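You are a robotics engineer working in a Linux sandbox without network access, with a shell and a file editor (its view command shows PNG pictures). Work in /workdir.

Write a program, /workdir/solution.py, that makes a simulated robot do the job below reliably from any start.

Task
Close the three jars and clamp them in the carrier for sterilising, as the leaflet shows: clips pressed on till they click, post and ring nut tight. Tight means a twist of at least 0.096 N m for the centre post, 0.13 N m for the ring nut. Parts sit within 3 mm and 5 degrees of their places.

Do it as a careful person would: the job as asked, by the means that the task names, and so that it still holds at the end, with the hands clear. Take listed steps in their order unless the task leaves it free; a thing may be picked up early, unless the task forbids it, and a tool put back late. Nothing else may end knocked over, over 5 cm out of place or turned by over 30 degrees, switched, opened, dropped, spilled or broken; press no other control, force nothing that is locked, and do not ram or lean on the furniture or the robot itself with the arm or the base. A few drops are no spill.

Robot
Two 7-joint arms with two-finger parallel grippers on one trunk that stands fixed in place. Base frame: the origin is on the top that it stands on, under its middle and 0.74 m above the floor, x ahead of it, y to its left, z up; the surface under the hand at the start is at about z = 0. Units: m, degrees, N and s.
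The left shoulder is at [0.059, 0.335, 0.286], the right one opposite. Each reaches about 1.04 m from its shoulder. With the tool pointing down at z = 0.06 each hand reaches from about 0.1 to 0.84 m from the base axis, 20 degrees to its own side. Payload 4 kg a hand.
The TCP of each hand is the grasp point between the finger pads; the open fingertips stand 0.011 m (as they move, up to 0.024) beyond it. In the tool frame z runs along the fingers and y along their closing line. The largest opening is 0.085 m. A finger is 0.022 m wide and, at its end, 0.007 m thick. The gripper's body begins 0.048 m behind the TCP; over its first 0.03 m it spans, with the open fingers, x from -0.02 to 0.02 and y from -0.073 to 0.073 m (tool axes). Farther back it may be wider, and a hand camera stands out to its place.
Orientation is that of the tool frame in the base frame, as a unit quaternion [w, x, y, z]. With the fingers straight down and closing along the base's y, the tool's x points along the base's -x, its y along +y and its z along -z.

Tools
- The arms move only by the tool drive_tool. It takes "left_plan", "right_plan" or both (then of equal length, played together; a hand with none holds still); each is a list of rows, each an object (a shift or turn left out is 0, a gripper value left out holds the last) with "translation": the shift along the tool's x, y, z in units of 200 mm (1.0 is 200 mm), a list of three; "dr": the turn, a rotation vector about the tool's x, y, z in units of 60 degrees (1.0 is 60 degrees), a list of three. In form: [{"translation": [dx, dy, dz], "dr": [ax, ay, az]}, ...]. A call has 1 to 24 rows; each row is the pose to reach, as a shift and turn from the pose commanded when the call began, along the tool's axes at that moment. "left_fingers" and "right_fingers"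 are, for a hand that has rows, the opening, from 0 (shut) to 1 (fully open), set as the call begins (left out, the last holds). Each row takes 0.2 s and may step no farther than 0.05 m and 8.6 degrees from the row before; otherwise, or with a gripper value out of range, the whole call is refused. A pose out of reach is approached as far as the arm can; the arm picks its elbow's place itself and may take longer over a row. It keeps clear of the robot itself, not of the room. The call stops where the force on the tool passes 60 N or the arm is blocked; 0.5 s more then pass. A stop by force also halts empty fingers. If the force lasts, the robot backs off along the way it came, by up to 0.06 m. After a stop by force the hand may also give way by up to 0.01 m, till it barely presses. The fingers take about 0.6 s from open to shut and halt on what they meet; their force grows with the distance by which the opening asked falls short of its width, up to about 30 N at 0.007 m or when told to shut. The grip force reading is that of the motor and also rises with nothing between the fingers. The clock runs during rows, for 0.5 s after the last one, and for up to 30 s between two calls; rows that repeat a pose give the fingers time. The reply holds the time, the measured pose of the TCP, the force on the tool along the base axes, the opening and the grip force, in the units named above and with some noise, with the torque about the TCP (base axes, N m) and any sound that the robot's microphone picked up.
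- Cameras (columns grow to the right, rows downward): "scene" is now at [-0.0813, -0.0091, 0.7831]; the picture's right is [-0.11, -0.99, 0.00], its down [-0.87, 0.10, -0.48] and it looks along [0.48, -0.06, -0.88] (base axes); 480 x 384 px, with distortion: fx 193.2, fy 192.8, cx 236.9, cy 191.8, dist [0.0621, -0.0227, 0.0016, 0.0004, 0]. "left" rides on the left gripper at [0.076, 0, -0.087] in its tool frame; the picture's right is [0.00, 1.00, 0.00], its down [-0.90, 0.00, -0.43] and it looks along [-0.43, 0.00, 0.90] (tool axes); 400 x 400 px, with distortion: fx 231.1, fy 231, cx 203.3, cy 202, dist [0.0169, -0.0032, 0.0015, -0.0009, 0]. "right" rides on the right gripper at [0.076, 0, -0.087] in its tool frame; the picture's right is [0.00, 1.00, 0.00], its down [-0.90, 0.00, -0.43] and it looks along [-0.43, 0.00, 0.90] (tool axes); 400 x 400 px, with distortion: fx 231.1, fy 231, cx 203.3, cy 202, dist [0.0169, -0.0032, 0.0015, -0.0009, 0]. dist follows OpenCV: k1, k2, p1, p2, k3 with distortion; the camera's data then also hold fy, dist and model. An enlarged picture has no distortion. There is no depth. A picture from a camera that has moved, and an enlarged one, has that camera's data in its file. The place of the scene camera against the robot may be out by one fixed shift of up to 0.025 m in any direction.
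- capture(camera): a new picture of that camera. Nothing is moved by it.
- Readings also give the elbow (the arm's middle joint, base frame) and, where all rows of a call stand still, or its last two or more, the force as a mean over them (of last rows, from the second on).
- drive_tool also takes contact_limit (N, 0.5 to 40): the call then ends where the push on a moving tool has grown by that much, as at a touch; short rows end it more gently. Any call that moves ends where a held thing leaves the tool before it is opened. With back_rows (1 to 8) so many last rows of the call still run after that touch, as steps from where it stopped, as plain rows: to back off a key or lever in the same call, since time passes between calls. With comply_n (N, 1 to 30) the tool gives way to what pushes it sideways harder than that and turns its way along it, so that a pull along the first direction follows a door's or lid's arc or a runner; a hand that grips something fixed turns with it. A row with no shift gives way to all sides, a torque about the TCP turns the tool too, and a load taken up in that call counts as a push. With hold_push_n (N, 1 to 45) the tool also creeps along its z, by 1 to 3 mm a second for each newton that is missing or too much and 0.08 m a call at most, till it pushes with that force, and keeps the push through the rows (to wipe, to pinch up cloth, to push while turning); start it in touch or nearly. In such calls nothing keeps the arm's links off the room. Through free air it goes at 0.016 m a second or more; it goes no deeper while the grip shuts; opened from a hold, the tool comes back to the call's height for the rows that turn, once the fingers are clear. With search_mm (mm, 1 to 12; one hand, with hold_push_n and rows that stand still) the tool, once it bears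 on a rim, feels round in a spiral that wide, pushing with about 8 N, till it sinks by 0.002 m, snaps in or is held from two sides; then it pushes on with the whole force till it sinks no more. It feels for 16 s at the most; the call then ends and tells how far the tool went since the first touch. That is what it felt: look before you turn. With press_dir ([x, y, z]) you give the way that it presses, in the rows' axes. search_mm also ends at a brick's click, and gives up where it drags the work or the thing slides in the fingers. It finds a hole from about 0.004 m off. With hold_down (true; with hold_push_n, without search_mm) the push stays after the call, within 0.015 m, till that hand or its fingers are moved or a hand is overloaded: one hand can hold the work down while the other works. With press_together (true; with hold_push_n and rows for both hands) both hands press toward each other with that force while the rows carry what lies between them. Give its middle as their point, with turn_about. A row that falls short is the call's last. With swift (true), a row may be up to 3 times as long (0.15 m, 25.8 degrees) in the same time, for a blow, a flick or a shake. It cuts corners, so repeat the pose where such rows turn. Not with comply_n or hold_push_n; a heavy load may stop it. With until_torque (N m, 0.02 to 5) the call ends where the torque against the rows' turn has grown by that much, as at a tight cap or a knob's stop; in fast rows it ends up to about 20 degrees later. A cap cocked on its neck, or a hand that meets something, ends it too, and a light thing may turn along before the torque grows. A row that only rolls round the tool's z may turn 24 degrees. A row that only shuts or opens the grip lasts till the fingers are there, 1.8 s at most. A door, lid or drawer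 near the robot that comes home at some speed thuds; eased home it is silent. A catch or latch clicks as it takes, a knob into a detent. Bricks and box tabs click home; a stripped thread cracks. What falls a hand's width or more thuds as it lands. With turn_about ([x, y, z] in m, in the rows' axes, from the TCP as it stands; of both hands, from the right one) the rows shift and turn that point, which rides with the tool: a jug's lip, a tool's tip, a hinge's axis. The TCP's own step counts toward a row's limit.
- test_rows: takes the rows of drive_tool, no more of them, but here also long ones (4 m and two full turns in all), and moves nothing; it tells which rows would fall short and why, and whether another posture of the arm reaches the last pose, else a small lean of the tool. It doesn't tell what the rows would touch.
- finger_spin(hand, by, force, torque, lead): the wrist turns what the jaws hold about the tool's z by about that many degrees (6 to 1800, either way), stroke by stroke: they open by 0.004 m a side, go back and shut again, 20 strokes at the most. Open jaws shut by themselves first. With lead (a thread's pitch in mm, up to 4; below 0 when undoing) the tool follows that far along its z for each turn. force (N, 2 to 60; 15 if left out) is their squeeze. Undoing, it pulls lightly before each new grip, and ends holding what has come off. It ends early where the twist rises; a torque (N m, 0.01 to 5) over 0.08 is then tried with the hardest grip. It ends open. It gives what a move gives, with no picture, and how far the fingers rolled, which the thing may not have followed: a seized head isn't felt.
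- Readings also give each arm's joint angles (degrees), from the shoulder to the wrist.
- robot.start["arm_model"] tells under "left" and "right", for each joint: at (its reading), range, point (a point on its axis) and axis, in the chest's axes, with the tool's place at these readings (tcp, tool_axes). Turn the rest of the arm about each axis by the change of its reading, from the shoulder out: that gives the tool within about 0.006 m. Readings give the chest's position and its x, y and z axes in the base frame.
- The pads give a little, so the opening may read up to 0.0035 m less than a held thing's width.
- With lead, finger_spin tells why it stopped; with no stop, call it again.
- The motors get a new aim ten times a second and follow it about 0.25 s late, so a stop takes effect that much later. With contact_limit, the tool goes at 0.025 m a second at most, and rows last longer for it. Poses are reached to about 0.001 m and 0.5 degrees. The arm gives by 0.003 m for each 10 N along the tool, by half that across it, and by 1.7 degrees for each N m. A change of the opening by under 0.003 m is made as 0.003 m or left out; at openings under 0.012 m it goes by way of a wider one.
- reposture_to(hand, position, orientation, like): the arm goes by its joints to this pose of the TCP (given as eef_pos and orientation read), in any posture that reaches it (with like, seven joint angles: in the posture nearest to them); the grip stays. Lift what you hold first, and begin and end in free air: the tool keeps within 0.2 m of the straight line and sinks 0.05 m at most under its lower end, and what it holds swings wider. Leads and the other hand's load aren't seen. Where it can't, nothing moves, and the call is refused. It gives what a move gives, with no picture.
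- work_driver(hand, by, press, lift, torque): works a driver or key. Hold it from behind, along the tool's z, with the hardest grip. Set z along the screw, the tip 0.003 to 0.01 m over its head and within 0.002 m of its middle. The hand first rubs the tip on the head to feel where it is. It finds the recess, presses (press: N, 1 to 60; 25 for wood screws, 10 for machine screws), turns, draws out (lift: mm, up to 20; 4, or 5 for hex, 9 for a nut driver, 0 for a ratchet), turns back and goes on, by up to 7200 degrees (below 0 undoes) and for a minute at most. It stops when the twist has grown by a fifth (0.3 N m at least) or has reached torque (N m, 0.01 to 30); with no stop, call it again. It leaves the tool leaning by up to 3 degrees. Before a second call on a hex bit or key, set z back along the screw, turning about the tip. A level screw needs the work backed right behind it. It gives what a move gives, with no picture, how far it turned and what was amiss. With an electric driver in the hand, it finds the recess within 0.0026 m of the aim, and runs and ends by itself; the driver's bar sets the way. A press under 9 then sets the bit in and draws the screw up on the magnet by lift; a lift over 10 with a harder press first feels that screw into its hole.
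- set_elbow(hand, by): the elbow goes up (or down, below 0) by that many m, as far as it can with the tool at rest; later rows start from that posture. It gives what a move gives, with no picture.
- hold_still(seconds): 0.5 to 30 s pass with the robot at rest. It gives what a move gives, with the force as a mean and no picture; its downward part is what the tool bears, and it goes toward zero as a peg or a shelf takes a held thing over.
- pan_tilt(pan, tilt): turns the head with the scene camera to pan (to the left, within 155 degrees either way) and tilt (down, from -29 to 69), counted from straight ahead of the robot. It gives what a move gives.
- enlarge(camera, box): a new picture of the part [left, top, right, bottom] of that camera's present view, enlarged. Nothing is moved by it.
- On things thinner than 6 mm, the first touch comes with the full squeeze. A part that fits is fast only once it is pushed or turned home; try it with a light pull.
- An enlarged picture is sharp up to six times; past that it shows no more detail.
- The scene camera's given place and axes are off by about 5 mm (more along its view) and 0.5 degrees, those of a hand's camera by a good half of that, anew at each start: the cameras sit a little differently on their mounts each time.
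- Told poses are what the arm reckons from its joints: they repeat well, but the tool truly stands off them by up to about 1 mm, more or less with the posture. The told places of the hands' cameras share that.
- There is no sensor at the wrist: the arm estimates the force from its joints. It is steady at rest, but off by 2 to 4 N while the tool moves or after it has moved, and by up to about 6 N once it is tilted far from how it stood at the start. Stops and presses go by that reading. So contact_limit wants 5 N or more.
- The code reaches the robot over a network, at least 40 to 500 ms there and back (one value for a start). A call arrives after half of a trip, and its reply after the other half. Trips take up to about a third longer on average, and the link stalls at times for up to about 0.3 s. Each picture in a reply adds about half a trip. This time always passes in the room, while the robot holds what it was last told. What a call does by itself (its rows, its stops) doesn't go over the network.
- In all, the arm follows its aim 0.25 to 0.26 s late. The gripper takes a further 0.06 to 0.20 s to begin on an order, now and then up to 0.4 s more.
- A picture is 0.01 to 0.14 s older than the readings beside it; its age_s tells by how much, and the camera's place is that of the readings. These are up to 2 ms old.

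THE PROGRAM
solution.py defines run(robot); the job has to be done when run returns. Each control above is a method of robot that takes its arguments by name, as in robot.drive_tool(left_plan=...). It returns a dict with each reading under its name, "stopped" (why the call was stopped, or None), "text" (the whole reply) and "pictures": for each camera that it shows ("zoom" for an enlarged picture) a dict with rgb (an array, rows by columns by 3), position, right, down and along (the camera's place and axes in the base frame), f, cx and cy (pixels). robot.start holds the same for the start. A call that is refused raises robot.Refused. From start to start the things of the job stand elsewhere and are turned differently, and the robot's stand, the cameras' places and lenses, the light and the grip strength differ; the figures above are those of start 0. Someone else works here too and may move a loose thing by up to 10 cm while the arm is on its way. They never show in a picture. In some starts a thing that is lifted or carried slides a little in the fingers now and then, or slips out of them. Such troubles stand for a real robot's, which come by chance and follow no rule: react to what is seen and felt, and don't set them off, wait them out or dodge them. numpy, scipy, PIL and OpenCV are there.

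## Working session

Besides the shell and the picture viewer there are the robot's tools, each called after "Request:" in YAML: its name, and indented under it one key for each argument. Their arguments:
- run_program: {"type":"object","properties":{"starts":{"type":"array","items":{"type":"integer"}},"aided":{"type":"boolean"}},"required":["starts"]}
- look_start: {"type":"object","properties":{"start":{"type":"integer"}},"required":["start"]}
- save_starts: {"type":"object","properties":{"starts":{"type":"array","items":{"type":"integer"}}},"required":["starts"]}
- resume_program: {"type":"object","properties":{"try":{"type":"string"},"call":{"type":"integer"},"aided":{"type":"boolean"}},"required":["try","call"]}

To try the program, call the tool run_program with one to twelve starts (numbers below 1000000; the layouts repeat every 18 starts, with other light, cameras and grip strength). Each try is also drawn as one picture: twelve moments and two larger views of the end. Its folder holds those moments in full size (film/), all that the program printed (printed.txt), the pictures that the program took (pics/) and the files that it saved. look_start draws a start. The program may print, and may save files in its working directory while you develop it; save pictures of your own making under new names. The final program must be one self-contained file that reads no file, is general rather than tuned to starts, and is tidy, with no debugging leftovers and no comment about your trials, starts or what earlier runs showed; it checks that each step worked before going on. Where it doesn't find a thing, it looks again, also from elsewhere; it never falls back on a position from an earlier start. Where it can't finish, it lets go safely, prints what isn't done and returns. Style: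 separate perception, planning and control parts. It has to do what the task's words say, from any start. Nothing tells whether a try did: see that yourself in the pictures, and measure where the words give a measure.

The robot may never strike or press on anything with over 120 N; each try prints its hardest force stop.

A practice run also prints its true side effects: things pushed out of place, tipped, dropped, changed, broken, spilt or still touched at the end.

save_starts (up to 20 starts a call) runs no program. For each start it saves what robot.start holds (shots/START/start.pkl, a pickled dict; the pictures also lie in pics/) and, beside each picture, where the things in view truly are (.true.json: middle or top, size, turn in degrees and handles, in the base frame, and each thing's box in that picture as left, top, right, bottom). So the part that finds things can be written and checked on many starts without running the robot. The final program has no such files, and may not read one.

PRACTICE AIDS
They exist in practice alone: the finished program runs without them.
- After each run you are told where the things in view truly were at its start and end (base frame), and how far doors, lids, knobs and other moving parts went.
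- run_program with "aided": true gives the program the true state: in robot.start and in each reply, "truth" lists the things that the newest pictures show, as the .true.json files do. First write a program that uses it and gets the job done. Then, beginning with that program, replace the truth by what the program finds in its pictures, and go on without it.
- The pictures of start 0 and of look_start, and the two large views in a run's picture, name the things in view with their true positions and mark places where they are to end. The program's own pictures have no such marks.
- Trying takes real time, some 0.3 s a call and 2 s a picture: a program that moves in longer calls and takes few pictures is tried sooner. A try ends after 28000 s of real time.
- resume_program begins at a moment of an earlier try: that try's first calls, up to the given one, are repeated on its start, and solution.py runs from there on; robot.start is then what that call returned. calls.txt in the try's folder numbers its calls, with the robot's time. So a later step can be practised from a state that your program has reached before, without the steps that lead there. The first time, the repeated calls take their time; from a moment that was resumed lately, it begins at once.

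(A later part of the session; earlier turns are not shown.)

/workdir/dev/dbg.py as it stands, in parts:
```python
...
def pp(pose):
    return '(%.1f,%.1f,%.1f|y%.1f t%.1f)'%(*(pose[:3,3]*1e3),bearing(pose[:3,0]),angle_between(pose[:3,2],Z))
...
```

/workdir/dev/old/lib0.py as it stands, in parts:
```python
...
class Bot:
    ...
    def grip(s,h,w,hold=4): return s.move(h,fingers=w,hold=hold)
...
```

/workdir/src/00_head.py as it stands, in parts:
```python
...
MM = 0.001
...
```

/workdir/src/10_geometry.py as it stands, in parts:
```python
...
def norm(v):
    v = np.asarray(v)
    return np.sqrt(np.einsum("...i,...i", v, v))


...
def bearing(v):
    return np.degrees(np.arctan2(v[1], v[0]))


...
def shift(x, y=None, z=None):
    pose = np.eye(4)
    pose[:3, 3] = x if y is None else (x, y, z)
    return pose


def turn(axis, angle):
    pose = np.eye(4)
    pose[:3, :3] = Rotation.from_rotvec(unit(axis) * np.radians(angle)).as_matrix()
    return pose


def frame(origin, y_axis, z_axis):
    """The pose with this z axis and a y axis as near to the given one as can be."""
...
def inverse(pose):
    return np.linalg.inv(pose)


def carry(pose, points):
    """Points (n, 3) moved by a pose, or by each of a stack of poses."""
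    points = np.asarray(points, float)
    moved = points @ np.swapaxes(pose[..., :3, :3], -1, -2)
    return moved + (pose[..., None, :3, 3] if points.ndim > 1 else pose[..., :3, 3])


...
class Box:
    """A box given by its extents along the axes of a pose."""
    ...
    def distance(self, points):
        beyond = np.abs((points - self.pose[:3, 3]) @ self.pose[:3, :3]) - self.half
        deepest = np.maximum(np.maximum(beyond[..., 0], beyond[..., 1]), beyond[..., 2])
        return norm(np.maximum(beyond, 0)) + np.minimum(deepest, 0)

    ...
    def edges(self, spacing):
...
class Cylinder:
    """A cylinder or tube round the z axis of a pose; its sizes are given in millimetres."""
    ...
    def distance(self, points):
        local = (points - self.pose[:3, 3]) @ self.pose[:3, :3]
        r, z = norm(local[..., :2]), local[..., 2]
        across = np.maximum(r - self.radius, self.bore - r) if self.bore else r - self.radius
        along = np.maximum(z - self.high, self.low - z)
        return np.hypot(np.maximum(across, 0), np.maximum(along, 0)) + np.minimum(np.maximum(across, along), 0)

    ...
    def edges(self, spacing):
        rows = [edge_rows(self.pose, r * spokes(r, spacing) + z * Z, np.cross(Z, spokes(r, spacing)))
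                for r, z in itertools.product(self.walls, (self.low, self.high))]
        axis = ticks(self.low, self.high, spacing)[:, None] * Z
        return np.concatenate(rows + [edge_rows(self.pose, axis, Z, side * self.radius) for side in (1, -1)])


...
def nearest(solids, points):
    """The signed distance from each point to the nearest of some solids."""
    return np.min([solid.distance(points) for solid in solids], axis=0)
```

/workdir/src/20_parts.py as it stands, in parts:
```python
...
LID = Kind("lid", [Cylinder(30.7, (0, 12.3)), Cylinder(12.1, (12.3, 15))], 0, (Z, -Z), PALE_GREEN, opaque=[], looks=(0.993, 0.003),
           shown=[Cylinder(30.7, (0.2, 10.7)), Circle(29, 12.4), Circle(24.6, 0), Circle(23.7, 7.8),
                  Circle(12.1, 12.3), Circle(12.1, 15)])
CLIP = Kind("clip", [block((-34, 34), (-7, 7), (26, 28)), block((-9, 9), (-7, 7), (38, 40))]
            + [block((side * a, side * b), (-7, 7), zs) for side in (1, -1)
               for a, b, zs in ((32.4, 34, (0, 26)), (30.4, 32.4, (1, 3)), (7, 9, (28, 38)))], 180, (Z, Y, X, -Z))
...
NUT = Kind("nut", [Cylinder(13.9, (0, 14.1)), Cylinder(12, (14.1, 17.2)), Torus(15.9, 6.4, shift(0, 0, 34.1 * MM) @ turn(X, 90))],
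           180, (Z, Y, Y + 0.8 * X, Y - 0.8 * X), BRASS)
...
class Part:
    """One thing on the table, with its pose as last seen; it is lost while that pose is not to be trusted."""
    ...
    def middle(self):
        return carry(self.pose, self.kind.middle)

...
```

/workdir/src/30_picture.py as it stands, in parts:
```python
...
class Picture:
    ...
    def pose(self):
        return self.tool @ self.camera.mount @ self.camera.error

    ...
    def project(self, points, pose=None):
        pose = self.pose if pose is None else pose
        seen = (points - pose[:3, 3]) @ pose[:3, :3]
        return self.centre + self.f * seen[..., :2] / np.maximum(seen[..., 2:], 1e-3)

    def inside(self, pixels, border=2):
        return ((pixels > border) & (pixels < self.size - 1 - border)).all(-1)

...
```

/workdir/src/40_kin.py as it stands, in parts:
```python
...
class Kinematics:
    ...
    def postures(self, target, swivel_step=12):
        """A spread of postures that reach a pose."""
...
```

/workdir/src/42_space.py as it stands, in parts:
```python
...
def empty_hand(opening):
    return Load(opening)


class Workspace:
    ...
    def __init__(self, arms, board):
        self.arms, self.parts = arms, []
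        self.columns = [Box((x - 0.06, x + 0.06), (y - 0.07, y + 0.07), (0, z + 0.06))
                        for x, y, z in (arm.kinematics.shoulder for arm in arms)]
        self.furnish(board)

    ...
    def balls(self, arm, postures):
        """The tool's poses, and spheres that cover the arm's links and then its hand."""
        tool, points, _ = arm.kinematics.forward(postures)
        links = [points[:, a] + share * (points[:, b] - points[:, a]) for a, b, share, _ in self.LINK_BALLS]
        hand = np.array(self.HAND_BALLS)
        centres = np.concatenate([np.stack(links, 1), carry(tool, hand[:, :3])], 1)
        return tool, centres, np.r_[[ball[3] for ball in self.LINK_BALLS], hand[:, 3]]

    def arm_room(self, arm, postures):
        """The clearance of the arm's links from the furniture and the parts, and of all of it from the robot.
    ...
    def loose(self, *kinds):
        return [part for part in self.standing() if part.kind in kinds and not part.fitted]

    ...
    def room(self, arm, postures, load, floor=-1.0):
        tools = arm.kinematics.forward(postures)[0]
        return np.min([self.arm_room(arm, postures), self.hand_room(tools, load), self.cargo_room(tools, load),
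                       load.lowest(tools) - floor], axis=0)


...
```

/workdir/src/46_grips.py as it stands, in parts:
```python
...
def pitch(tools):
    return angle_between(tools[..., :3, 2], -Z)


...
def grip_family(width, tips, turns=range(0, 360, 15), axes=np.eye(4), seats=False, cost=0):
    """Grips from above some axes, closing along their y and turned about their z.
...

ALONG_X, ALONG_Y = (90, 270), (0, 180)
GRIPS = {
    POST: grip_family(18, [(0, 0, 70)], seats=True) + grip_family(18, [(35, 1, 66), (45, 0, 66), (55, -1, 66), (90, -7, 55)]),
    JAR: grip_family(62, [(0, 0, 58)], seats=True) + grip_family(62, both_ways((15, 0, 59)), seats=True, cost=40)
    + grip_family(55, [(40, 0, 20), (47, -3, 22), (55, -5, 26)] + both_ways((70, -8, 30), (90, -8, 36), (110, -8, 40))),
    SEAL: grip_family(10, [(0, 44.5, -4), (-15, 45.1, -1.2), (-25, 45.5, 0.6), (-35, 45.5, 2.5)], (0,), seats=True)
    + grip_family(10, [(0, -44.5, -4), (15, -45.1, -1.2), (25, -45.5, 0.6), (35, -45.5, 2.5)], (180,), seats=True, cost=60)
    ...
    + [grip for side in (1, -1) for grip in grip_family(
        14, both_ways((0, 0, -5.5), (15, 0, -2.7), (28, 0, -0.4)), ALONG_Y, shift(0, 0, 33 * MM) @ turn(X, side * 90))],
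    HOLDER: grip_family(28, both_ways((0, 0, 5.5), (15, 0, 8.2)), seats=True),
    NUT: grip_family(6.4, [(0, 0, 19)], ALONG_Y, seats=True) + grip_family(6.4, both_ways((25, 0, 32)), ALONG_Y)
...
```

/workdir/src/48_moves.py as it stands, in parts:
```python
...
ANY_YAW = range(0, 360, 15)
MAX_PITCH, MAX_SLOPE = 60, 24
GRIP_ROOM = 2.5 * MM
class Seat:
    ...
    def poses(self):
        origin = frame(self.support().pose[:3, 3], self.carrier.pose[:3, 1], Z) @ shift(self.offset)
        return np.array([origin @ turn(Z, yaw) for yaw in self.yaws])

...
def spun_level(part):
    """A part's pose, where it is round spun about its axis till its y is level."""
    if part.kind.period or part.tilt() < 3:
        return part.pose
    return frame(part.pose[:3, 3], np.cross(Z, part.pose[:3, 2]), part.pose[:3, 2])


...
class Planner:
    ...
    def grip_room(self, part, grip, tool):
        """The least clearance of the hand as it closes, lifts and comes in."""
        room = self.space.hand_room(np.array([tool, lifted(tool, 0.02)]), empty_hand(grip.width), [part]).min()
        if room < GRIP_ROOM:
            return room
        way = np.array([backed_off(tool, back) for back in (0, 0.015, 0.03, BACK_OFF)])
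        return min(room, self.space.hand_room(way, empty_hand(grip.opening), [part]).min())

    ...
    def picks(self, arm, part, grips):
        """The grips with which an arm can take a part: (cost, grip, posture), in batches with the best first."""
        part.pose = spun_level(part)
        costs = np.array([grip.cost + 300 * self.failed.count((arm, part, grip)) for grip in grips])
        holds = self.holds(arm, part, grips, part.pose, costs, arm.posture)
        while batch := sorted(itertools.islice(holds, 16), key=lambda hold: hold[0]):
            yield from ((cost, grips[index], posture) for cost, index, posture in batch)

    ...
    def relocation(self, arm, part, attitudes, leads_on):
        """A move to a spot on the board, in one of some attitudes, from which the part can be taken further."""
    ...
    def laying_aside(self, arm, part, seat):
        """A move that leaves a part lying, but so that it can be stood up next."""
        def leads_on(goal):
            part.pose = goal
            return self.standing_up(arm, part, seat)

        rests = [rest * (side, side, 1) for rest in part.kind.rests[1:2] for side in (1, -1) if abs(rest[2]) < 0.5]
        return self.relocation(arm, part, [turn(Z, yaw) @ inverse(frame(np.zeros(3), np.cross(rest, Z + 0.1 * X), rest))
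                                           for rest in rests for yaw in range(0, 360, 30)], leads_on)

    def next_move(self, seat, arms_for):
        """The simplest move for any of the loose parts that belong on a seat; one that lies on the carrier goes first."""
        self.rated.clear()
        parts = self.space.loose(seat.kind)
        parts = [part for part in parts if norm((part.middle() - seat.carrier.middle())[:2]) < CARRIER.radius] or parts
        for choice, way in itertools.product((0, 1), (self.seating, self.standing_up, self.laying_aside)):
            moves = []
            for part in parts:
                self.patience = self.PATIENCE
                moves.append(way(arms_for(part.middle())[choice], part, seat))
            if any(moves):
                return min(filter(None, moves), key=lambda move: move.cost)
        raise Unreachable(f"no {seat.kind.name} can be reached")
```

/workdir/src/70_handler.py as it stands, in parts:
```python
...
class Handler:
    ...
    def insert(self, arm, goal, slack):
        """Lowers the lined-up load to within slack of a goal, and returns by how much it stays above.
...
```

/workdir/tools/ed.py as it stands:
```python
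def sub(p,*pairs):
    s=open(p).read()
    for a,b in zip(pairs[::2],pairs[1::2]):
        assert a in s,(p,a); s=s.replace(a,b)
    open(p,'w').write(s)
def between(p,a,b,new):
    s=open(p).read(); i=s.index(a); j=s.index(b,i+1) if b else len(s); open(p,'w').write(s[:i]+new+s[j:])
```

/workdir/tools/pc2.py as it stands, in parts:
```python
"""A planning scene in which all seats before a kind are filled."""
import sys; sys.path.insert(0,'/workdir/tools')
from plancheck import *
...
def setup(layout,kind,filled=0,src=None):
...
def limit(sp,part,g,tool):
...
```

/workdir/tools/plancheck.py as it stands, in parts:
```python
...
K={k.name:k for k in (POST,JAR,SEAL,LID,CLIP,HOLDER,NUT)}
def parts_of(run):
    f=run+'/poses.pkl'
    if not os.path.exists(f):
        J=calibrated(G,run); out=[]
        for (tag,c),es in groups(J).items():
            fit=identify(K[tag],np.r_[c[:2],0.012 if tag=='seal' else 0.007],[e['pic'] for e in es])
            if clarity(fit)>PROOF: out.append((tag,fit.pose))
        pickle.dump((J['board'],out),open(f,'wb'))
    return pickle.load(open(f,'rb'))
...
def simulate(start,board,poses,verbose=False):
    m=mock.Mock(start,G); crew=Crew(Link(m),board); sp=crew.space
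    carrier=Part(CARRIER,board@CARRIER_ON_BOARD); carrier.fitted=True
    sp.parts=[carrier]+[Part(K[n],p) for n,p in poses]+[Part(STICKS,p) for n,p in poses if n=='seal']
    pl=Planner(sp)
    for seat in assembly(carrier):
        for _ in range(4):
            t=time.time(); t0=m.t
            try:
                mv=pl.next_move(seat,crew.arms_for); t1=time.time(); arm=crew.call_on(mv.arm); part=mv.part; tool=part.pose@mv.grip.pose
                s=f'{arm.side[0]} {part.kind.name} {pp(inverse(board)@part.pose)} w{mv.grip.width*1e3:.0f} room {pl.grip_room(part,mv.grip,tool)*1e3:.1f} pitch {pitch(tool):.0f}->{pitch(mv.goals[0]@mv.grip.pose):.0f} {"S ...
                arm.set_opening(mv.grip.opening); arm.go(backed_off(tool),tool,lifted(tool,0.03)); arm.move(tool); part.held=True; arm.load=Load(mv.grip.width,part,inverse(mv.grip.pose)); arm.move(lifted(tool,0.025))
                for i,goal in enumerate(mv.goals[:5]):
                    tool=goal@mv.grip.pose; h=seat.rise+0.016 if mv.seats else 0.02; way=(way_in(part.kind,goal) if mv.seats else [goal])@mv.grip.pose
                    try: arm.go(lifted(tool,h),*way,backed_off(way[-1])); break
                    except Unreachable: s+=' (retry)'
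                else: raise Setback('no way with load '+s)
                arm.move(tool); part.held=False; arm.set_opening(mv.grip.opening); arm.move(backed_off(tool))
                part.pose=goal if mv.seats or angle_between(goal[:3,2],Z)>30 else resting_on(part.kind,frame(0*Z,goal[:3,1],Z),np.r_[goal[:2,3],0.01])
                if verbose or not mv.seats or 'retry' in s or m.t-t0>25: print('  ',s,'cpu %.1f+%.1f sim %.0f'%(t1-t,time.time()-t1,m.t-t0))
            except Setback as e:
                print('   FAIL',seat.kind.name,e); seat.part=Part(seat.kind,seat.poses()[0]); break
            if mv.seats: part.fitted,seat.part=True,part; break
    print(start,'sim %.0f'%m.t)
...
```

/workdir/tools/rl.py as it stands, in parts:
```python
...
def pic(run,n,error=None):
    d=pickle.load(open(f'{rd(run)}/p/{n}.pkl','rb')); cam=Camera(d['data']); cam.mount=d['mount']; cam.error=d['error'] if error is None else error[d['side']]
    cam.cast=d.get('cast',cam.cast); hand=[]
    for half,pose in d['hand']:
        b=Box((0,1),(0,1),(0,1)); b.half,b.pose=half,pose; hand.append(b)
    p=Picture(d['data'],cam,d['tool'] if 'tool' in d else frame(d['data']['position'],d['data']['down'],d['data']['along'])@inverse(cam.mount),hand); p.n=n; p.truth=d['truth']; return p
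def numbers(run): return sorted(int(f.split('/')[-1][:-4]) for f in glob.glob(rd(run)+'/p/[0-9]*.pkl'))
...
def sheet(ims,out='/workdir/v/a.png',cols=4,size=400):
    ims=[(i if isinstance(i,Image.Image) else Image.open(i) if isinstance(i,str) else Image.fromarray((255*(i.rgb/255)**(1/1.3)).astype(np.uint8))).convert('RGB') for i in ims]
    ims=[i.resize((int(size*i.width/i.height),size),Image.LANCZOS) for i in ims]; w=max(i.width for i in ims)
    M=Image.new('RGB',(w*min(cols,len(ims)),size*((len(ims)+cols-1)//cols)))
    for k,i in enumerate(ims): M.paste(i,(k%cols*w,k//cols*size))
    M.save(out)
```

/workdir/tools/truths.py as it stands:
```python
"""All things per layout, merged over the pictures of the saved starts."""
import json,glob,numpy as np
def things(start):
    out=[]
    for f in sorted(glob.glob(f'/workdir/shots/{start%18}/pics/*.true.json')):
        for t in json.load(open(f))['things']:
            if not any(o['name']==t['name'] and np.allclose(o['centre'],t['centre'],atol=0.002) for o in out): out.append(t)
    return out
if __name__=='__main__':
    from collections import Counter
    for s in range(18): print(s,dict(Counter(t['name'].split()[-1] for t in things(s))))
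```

```bash
cd /workdir && export OMP_NUM_THREADS=1 && cat >> tools/pc2.py <<'E'
def arm_limit(sp,arm,tool):
    P=arm.kinematics.postures(tool)
    if not len(P): return 'noIK'
    slack=arm.kinematics.slack(P); room=sp.arm_room(arm,P); ok=slack>8
    if not ok.any(): return 'slack %.0f j%d'%(slack.max(),np.minimum(P-arm.kinematics.low,arm.kinematics.high-P)[slack.argmax()].argmin()+1)
    q=P[ok][room[ok].argmax()]; _,c,r=sp.balls(arm,q[None]); c=c[0]; n=len(sp.LINK_BALLS); out=[]
    for i,s in enumerate(sp.furniture): d=s.distance(c[:n])-r[:n]; out.append((d.min(),'f%d/b%d'%(i,d.argmin())))
    d=nearest(sp.columns,c[7:])-r[7:]; out.append((d.min(),'col/b%d'%(7+d.argmin())))
    o=[a for a in sp.arms if a is not arm][0]; d=norm(c[:,None]-sp.balls(o,(o.rest_posture if arm.resting else o.posture)[None])[1][0])-r-r[:,None]-0.02; out.append((d.min(),'other b%d-%d'%np.unravel_index(d.argmin(),d.shape)))
    d=norm(c[n:,None]-c[None,:4])-r[:4]-r[n:,None]; out.append((d.min(),'own'))
    d,w=min(out); return '%.0f(%.0f) %s'%(room[ok].max()*1e3,d*1e3,w)
def show(crew,sp,pl,part,n=6,least=-1):
    print(part.kind.name,pp(inverse(sp.board)@part.pose),carry(inverse(sp.board),part.middle())*1e3,'axes',part.pose[:3,:3].T.round(2).tolist())
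    R=[]; part.pose=spun_level(part)
    for i,g in enumerate(GRIPS[part.kind]):
        tool=part.pose@getattr(g,'approach',g.pose)
        if pitch(tool)<60 and abs(tool[2,1])<0.6: R.append((pl.grip_room(part,g,tool),i,g,tool))
    R=[r for r in sorted(R,key=lambda r:-r[0]) if r[0]>least]
    for r,i,g,tool in R[::max(1,len(R)//n)] if least>-1 else R[:n]:
        print('  ',i,'w%.0f pitch %.0f slope %.0f az %.0f camaz %.0f'%(g.width*1e3,pitch(tool),np.degrees(np.arcsin(tool[2,1])),bearing(-tool[:3,2]),bearing(tool[:3,0])),limit(sp,part,g,tool),[arm_limit(sp,a,tool) for a in crew.arms])
E
python3 - <<'E'
import sys; sys.path.insert(0,'tools')
from pc2 import *
crew,sp,pl,seat=setup(7,LID)
print([a.posture for a in crew.arms])
show(crew,sp,pl,sp.loose(LID)[0],16,0.0)
import truths
for s in range(9,18):
    T=truths.things(s); c=[t for t in T if t['name']=='rubber seal']; b=np.array([np.median([t['centre'][0] for t in c]),c[0]['centre'][1]-0.29,0])
    print(s,len(c),b[:2]*1e3,' '.join('%s(%.0f,%.0f,%.0f t%d)'%(t['name'].split()[-1],*((np.array(t['centre'])-b)*1e3),t['tilt']) for t in T if t['name'].split()[-1] in('clip','nut') or (t.get('tilt',0)>3 and t['name'].split()[-1] in K)))
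E
```

```text
[array([-15.7,   4.4, -10.3,  97.8,   0.8,  77.8,  35.2]), array([ -2.2,  16.3,  -6.2,  63. ,   1.8, 100.8,  -3.3])]
lid (-150,-199,9|y-18 t19) [-152.3 -198.7   16.2] axes [[0.91, -0.29, 0.31], [0.27, 0.96, 0.1], [-0.33, -0.0, 0.94]]
   24 w61 pitch 34 slope 0 az -179 camaz 1 9.4 f14/h5 ['-44(-44) col/b11', 'noIK']
   45 w61 pitch 21 slope 9 az 55 camaz 26 8.1 f13/h11 ['-5(-5) col/b12', 'slack 1 j4']
   0 w61 pitch 19 slope 0 az -179 camaz 1 7.1 f14/h5 ['-49(-49) col/b8', 'noIK']
   49 w61 pitch 13 slope 13 az 129 camaz 44 6.1 f13/h11 ['-16(-16) col/b11', 'noIK']
   98 w61 pitch 17 slope 13 az -92 camaz 140 5.6 f13/h11 ['-47(-47) other b8-0', 'noIK']
   122 w61 pitch 6 slope 0 az 1 camaz -179 5.0 f14/h11 ['-44(-44) col/b15', 'noIK']
   212 w61 pitch 54 slope -5 az 170 camaz -20 4.5 f14/h11 ['-57(-57) col/b13', 'noIK']
   126 w61 pitch 26 slope 0 az 1 camaz -179 4.0 f14/h11 ['-31(-31) col/b15', 'slack 3 j4']
   57 w61 pitch 17 slope 16 az 131 camaz 58 3.6 f13/h11 ['-16(-16) col/b12', 'noIK']
   32 w61 pitch 34 slope 5 az -173 camaz 18 3.4 f14/h5 ['-52(-52) col/b9', 'noIK']
   147 w61 pitch 41 slope -13 az -152 camaz -126 2.8 f13/h5 ['-109(-109) col/b15', 'noIK']
   15 w61 pitch 19 slope -13 az -179 camaz -133 2.1 f13/h5 ['-101(-101) col/b15', 'noIK']
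   157 w61 pitch 47 slope -16 az -137 camaz -105 1.7 f13/h5 ['noIK', 'noIK']
   58 w61 pitch 38 slope 16 az -143 camaz 70 1.3 f13/h11 ['-91(-91) col/b9', 'noIK']
   70 w61 pitch 53 slope 18 az -120 camaz 95 -4.2 f4/h4 ['noIK', 'noIK']
   77 w61 pitch 39 slope 19 az 116 camaz 78 -11.8 f1/h1 ['-15(-15) f1/b8', 'slack 5 j4']
   101 w61 pitch 50 slope 13 az 149 camaz 122 0.5 f13/h3 ['-29(-29) col/b14', 'slack 1 j4']
   81 w61 pitch 27 slope 18 az 147 camaz 100 0.4 f13/h11 ['-23(-23) col/b14', 'noIK']
9 3 [365. -55.] clip(-65,-342,17 t90) clip(-140,-331,17 t90) clip(18,-275,17 t90) nut(-142,24,14 t91)
10 3 [365. -55.] clip(-155,-292,16 t83) clip(-58,-247,17 t90) clip(56,-254,17 t90) nut(-96,26,20 t106)
11 3 [365. -55.] jar(215,155,30 t87) clip(-135,-268,17 t90) clip(-29,-308,17 t90) clip(96,-336,17 t90) nut(-115,10,37 t0)
12 3 [365. -55.] lid(-157,-223,16 t16) holder(-142,-103,20 t12) clip(-121,-352,17 t90) clip(-34,-312,17 t90) clip(116,-243,17 t90) nut(-115,10,37 t0)
13 3 [365. -55.] clip(-80,-343,17 t90) clip(-34,-246,17 t90) clip(61,-336,17 t90) nut(-115,10,37 t0)
14 3 [365. -55.] clip(-38,-341,17 t90) clip(-152,-347,17 t90) clip(57,-355,17 t90) nut(-14,-261,20 t106)
15 3 [315. -55.] jar(-218,177,29 t87) clip(-139,-285,17 t90) clip(1,-355,17 t116) clip(127,-280,17 t90) nut(-115,10,37 t0)
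16 3 [365. -55.] jar(-201,78,30 t87) jar(213,153,30 t87) clip(-94,-271,17 t90) clip(-63,-338,17 t90) clip(104,-317,17 t90) nut(-164,23,12 t100)
17 3 [365. -55.] jar(219,183,30 t87) clip(-95,-360,14 t109) clip(-39,-303,17 t90) clip(59,-332,17 t90) nut(-147,72,14 t91)
```

```bash
cd /workdir && export OMP_NUM_THREADS=1 && cat >> tools/pc2.py <<'E'
def best(crew,sp,pl,part,n=6,least=0.0,grips=None):
    print(part.kind.name,pp(inverse(sp.board)@part.pose),carry(inverse(sp.board),part.middle())*1e3)
    part.pose=spun_level(part); R=[]
    for i,g in enumerate(grips or GRIPS[part.kind]):
        tool=part.pose@getattr(g,'approach',g.pose)
        if pitch(tool)<62 and abs(tool[2,1])<0.65:
            r=pl.grip_room(part,g,tool)
            if r>least:
                rooms=[]
                for a in crew.arms:
                    P=a.kinematics.postures(tool); P=P[a.kinematics.slack(P)>8] if len(P) else P
                    rooms.append(sp.arm_room(a,P).max() if len(P) else -1)
                R.append((min(max(rooms),0.02)+min(r,0.005)*3,i,g,tool))
    print('  ',len(R),'with room')
    for r,i,g,tool in sorted(R,key=lambda r:-r[0])[:n]:
        print('  ',i,'w%.0f pitch %.0f slope %.0f az %.0f camaz %.0f'%(g.width*1e3,pitch(tool),np.degrees(np.arcsin(tool[2,1])),bearing(-tool[:3,2]),bearing(tool[:3,0])),limit(sp,part,g,tool),[arm_limit(sp,a,tool) for a in crew.arms])
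E
python3 - <<'E'
import sys; sys.path.insert(0,'tools')
from pc2 import *
crew,sp,pl,seat=setup(7,LID)
best(crew,sp,pl,sp.loose(LID)[0],8,-0.003)
crew,sp,pl,seat=setup(1,NUT); part=sp.loose(NUT)[0]
for arm in crew.arms:
    for way in (pl.seating,pl.standing_up,pl.laying_aside):
        pl.patience=2500; t=time.time(); mv=way(arm,part,seat); print(arm.side,way.__name__,mv and (pp(mv.goals[0]),pitch(part.pose@mv.grip.pose),pitch(mv.goals[0]@mv.grip.pose)),pl.patience,'%.1f'%(time.time()-t))
    print([ (round(c),GRIPS[NUT].index(g),round(pitch(part.pose@g.pose))) for c,g,_ in pl.picks(arm,part,GRIPS[NUT])])
E
```

```text
lid (-150,-199,9|y-18 t19) [-152.3 -198.7   16.2]
   173 with room
   39 w61 pitch 27 slope 5 az 24 camaz 12 6.5 f14/h5 ['1(1) col/b12', 'slack 7 j4']
   47 w61 pitch 30 slope 9 az 46 camaz 24 7.6 f13/h11 ['1(1) col/b12', '1(1) col/b12']
   55 w61 pitch 34 slope 13 az 65 camaz 36 4.9 f13/h11 ['-0(-0) col/b12', '-0(-0) col/b12']
   215 w61 pitch 27 slope -5 az -23 camaz -11 6.5 f14/h11 ['-2(-2) col/b12', 'slack 0 j4']
   31 w61 pitch 26 slope 0 az 1 camaz 1 4.0 f14/h5 ['-0(-0) col/b12', 'slack 3 j4']
   207 w61 pitch 30 slope -9 az -45 camaz -23 7.6 f13/h5 ['-4(-4) col/b12', 'noIK']
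   37 w61 pitch 17 slope 5 az 31 camaz 13 6.7 f14/h11 ['-5(-5) col/b12', 'noIK']
   45 w61 pitch 21 slope 9 az 55 camaz 26 8.1 f13/h11 ['-5(-5) col/b12', 'slack 1 j4']
left seating None 2499.5 0.0
left standing_up None 2470.5 0.3
left laying_aside None 2444.5 0.3
[(231, 161, 20), (246, 52, 20)]
right seating None 2499.5 0.0
right standing_up None 2468.5 0.4
right laying_aside None 2450.5 0.3
[(211, 52, 20), (231, 161, 20)]
```

View /workdir/runs/013_start25/film.png

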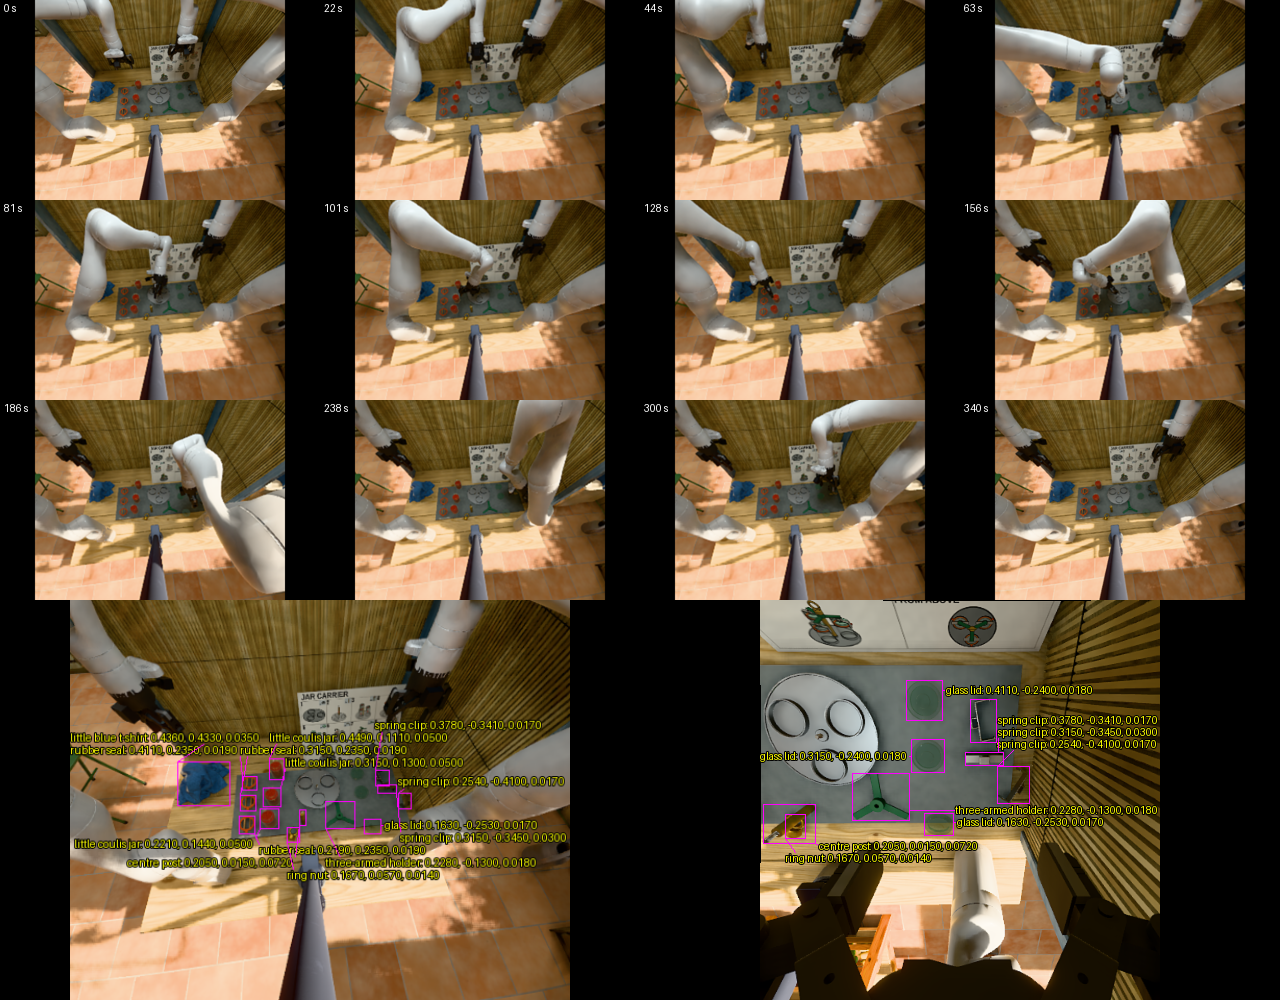

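```bash
cd /workdir && export OMP_NUM_THREADS=1 && python3 - <<'E'
import sys; sys.path.insert(0,'tools')
from rl import *
c=[]
for run in ('020_start4','020_start0'):
  for n in numbers(run):
    p=pic(run,n)
    if n<3: continue
    for base in ((0.09,-0.335,0.03),(0.09,0.335,0.03)):
        b=np.array([base])
        if p.inside(p.project(b),40)[0] and carry(inverse(p.pose),b)[0,2]>0.05: c.append((run,n,base[1],p))
print([(r,n,b) for r,n,b,_ in c])
ims=[]
for run,n,by,p in c[:6]:
    im=cv2.resize((255*(p.rgb/255)**(1/1.5)).astype(np.uint8),None,fx=1.2,fy=1.2)
    for s,col in ((Cylinder(46,(0,200),pose=shift(0.059,by,0)),(255,0,0)),(Box((-0.001,0.119),(by-0.07,by+0.07),(0,0.06)),(0,255,255))):
        pts=s.edges(0.004)[:,:3]
        for q in p.project(pts): cv2.circle(im,tuple(int(v*1.2) for v in q),1,col,-1)
    ims.append(Image.fromarray(im))
sheet(ims,cols=3,size=420)
E
```

```text
[('020_start4', 23, -0.335), ('020_start4', 45, 0.335), ('020_start4', 194, 0.335), ('020_start4', 207, -0.335), ('020_start0', 23, -0.335), ('020_start0', 379, -0.335), ('020_start0', 489, 0.335), ('020_start0', 502, -0.335)]
```

View /workdir/v/a.png

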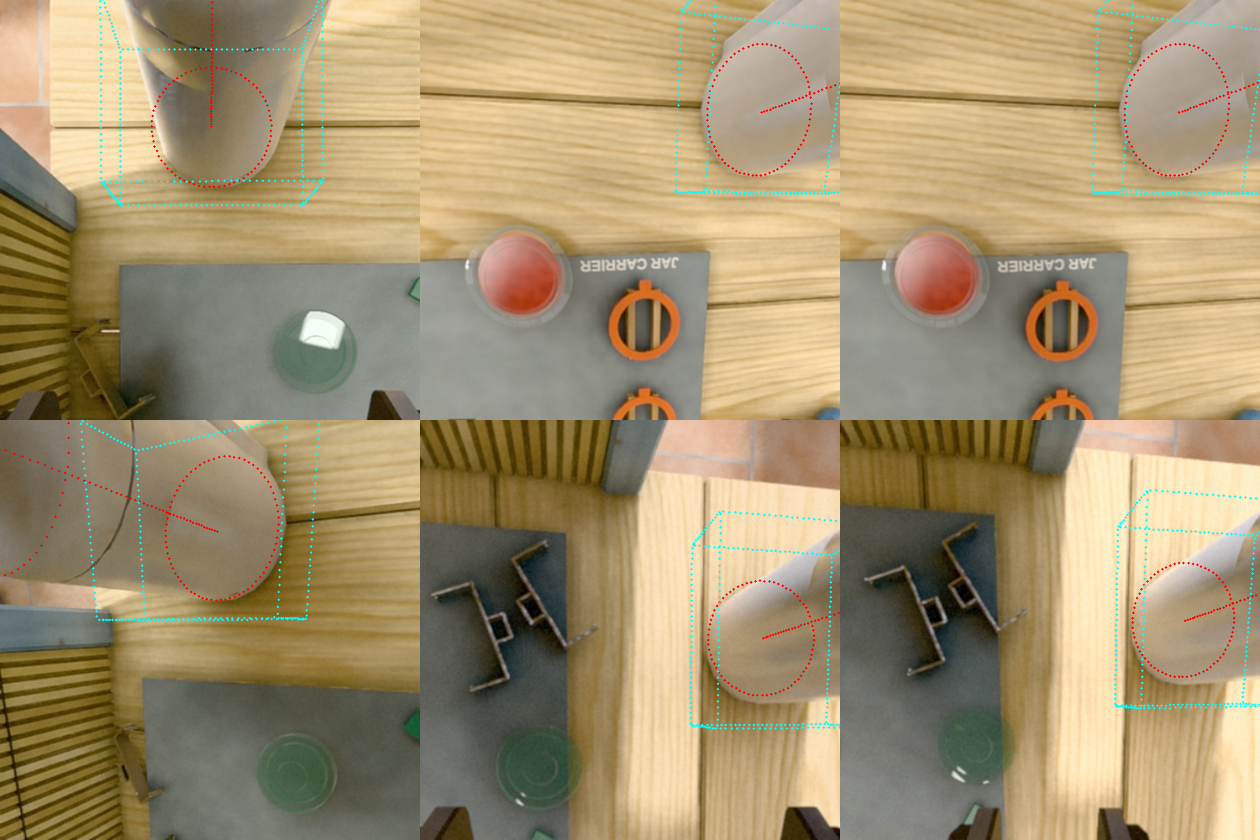

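```bash
cd /workdir && export OMP_NUM_THREADS=1 && cat > /tmp/e4.py <<'E'
import sys; sys.path.insert(0,'/workdir/tools')
from ed import *
sub('src/42_space.py','''        self.columns = [Box((x - 0.06, x + 0.06), (y - 0.07, y + 0.07), (0, z + 0.06))
                        for x, y, z in (arm.kinematics.shoulder for arm in arms)]
''','''        self.columns = [Cylinder(radius, heights, pose=shift(arm.kinematics.shoulder))
                        for arm in arms for radius, heights in ((49, (-300, -70)), (66, (-70, 55)))]
''')
sub('src/46_grips.py','''ALONG_X, ALONG_Y''','''def leg_pinches():
    """Grips on one leg of a clip, from its edge or its tip; they get it out of a corner."""
    tips = [(lean, 11 * np.cos(np.radians(lean)) - 22.5, 11 * np.sin(np.radians(lean)) - 5.5) for lean in range(0, 91, 15)]
    tips += [(-15, -9, -2.7), (-30, -6, 0)]
    return [grip for leg, side, flip in itertools.product((1, -1), repeat=3) for grip in grip_family(
        3.6, [(flip * lean, flip * x, z) for lean, x, z in tips], (90 - 90 * flip,),
        frame(leg * 32.2 * MM * X, -side * X, side * Y), cost=150)]


ALONG_X, ALONG_Y''','''shift(0, 0, 33 * MM) @ turn(X, side * 90))],''','''shift(0, 0, 33 * MM) @ turn(X, side * 90))]
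    + leg_pinches(),''')
sub('src/48_moves.py','MAX_PITCH, MAX_SLOPE = 60, 24','MAX_PITCH, MAX_SLOPE = 60, 32')
between('src/48_moves.py','        rests = [rest * (side','    def next_move','''        rests = [rest * (side, side, 1) for rest in part.kind.rests[1:2] for side in (1, -1) if abs(rest[2]) < 0.5]
        for ups in (rests, [part.pose[2, :3]]):
            attitudes = [turn(Z, yaw) @ inverse(frame(np.zeros(3), np.cross(up, Z + 0.1 * X), up))
                         for up in ups for yaw in range(0, 360, 30)]
            if move := self.relocation(arm, part, attitudes, leads_on):
                return move
        return None

''')
sub('src/48_moves.py','"""A move that leaves a part lying, but so that it can be stood up next."""','"""A move that leaves a part lying flat, or else as it lies now, but so that it can be stood up next."""')
sub('tools/plancheck.py',"""                print('   FAIL',seat.kind.name,e); seat.part=Part(seat.kind,seat.poses()[0]); break""",
"""                print('   FAIL',seat.kind.name,e,s); 
                if HOOK: HOOK(locals())
                seat.part=Part(seat.kind,seat.poses()[0]); break""","            t=time.time(); t0=m.t","            t=time.time(); t0=m.t; s=''","def parts_of(run)","HOOK=None\ndef parts_of(run)")
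E
python3 /tmp/e4.py && python3 - <<'E'
import sys; sys.path.insert(0,'tools')
from pc2 import *
print([ '%.1f'%(nearest(empty_hand(g.opening).solids,carry(inverse(g.pose),CLIP.surface)).min()*1e3) for g in leg_pinches()[:18]])
for lay in (2,7,3,5,8):
    crew,sp,pl,seat=setup(lay,CLIP)
    for part in sp.loose(CLIP):
        if carry(inverse(sp.board),part.middle())[1]<-0.335: print(lay,end=' '); best(crew,sp,pl,part,3,-0.006)
E
```

```text
['3.5', '3.7', '3.7', '4.6', '6.0', '5.6', '3.4', '2.9', '2.8', '3.5', '3.7', '3.7', '4.6', '6.0', '5.6', '3.4', '2.9', '2.8']
2 clip (-135,-351,25|y-108 t117) [-150.9 -343.8   16. ]
   4 with room
   66 w14 pitch 30 slope 27 az 125 camaz 59 0.5 f13/h11 ['-34(-34) col/b8', 'noIK']
   70 w14 pitch 30 slope -27 az 125 camaz -121 0.5 f13/h5 ['-34(-34) col/b8', 'noIK']
   64 w14 pitch 27 slope 27 az 152 camaz 65 -1.0 f4/h2 ['-95(-95) col/b8', 'noIK']
2 clip (99,-349,17|y84 t91) [ 118.7 -351.2   16.1]
   1 with room
   71 w14 pitch 12 slope -1 az 78 camaz 85 -5.8 f3/h2 ['noIK', '25(25) f3/b10']
7 clip (-50,-342,25|y-32 t116) [ -61.3 -355.9   16.8]
   5 with room
   120 w4 pitch 22 slope -11 az 27 camaz 61 7.2 f3/h2 ['36(36) f3/b10', '36(36) f3/b10']
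   121 w4 pitch 35 slope -11 az 41 camaz 65 11.0 f14/h5 ['65(65) other b8-12', '69(69) f3/b10']
   113 w4 pitch 50 slope 11 az 48 camaz -110 1.5 clip ['41(88) col/b13', '41(88) col/b13']
3 clip (-53,-342,28|y-38 t118) [ -65.8 -354.6   18.4]
   6 with room
   113 w4 pitch 48 slope 13 az 40 camaz -114 8.4 clip ['noIK', '82(85) f3/b10']
   114 w4 pitch 62 slope 13 az 45 camaz -105 6.9 clip ['36(82) f11/b8', '36(82) f11/b8']
   121 w4 pitch 34 slope -13 az 31 camaz 60 7.3 clip ['noIK', '56(56) f3/b10']
5 clip (-71,-342,20|y-14 t108) [ -76.6 -359.9   14.1]
   9 with room
   85 w4 pitch 43 slope -5 az 70 camaz 80 5.1 clip ['76(84) f3/b10', '76(84) f3/b10']
   120 w4 pitch 28 slope -5 az 67 camaz 78 6.2 f14/h5 ['38(38) col/b14', 'noIK']
   112 w4 pitch 43 slope 5 az 70 camaz -100 4.8 f14/h11 ['40(40) col/b13', 'slack 5 j4']
8 clip (-62,-372,18|y-176 t91) [ -63.9 -352.4   17.9]
   13 with room
   116 w4 pitch 31 slope 0 az 94 camaz 94 6.3 f14/h5 ['65(65) f3/b10', 'slack 7 j4']
   80 w4 pitch 31 slope 0 az 94 camaz 94 4.3 f4/h14 ['47(47) other b8-0', 'noIK']
   4 w68 pitch 46 slope 0 az 94 camaz 94 -1.5 clip ['77(98) f3/b10', 'slack 7 j4']
8 clip (100,-355,18|y165 t90) [ 105.7 -336.1   18.3]
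   16 with room
   80 w4 pitch 30 slope 0 az 75 camaz 75 4.8 f14/h11 ['47(47) other b8-12', '84(84) f3/b10']
   79 w4 pitch 15 slope 0 az 75 camaz 75 4.7 f14/h11 ['noIK', '48(48) f3/b10']
   30 w18 pitch 0 slope 0 az 83 camaz 75 4.6 f14/h11 ['noIK', '14(14) f3/b8']
```

```bash
cd /workdir && ls && wc -l src/* && cat build.sh && ls runs | tail -20
```

```text
build.sh
dev
pics
runs
shots
solution.py
src
start0
tools
v
    37 src/00_head.py
   224 src/10_geometry.py
    90 src/20_parts.py
   119 src/30_picture.py
   128 src/32_fit.py
   208 src/34_search.py
   107 src/40_kin.py
   345 src/42_space.py
    51 src/44_views.py
    77 src/46_grips.py
   207 src/48_moves.py
   202 src/50_arm.py
   273 src/60_lookout.py
   132 src/70_handler.py
   159 src/80_job.py
    13 src/90_run.py
  2372 total
#!/bin/bash
# build.sh [experiment file [state.pkl]]: without one, the final program
cd /workdir
if [ -n "$1" ]; then cat $(ls src/*.py | grep -v 90_) dev/dbg.py "$1" > solution.py; else cat src/*.py > solution.py; fi
if [ -n "$2" ]; then echo "BLOB='$(base64 -w0 $2)'" >> solution.py; fi
python3 -m py_compile solution.py && rm -rf __pycache__
013_start20
013_start21
013_start22
013_start23
013_start24
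013_start25
013_start26
015_start0
015_start4
016_start0
017_start0
017_start1
017_start2
017_start4
017_start6
017_start8
018_start0
019_start0
020_start0
020_start4
```

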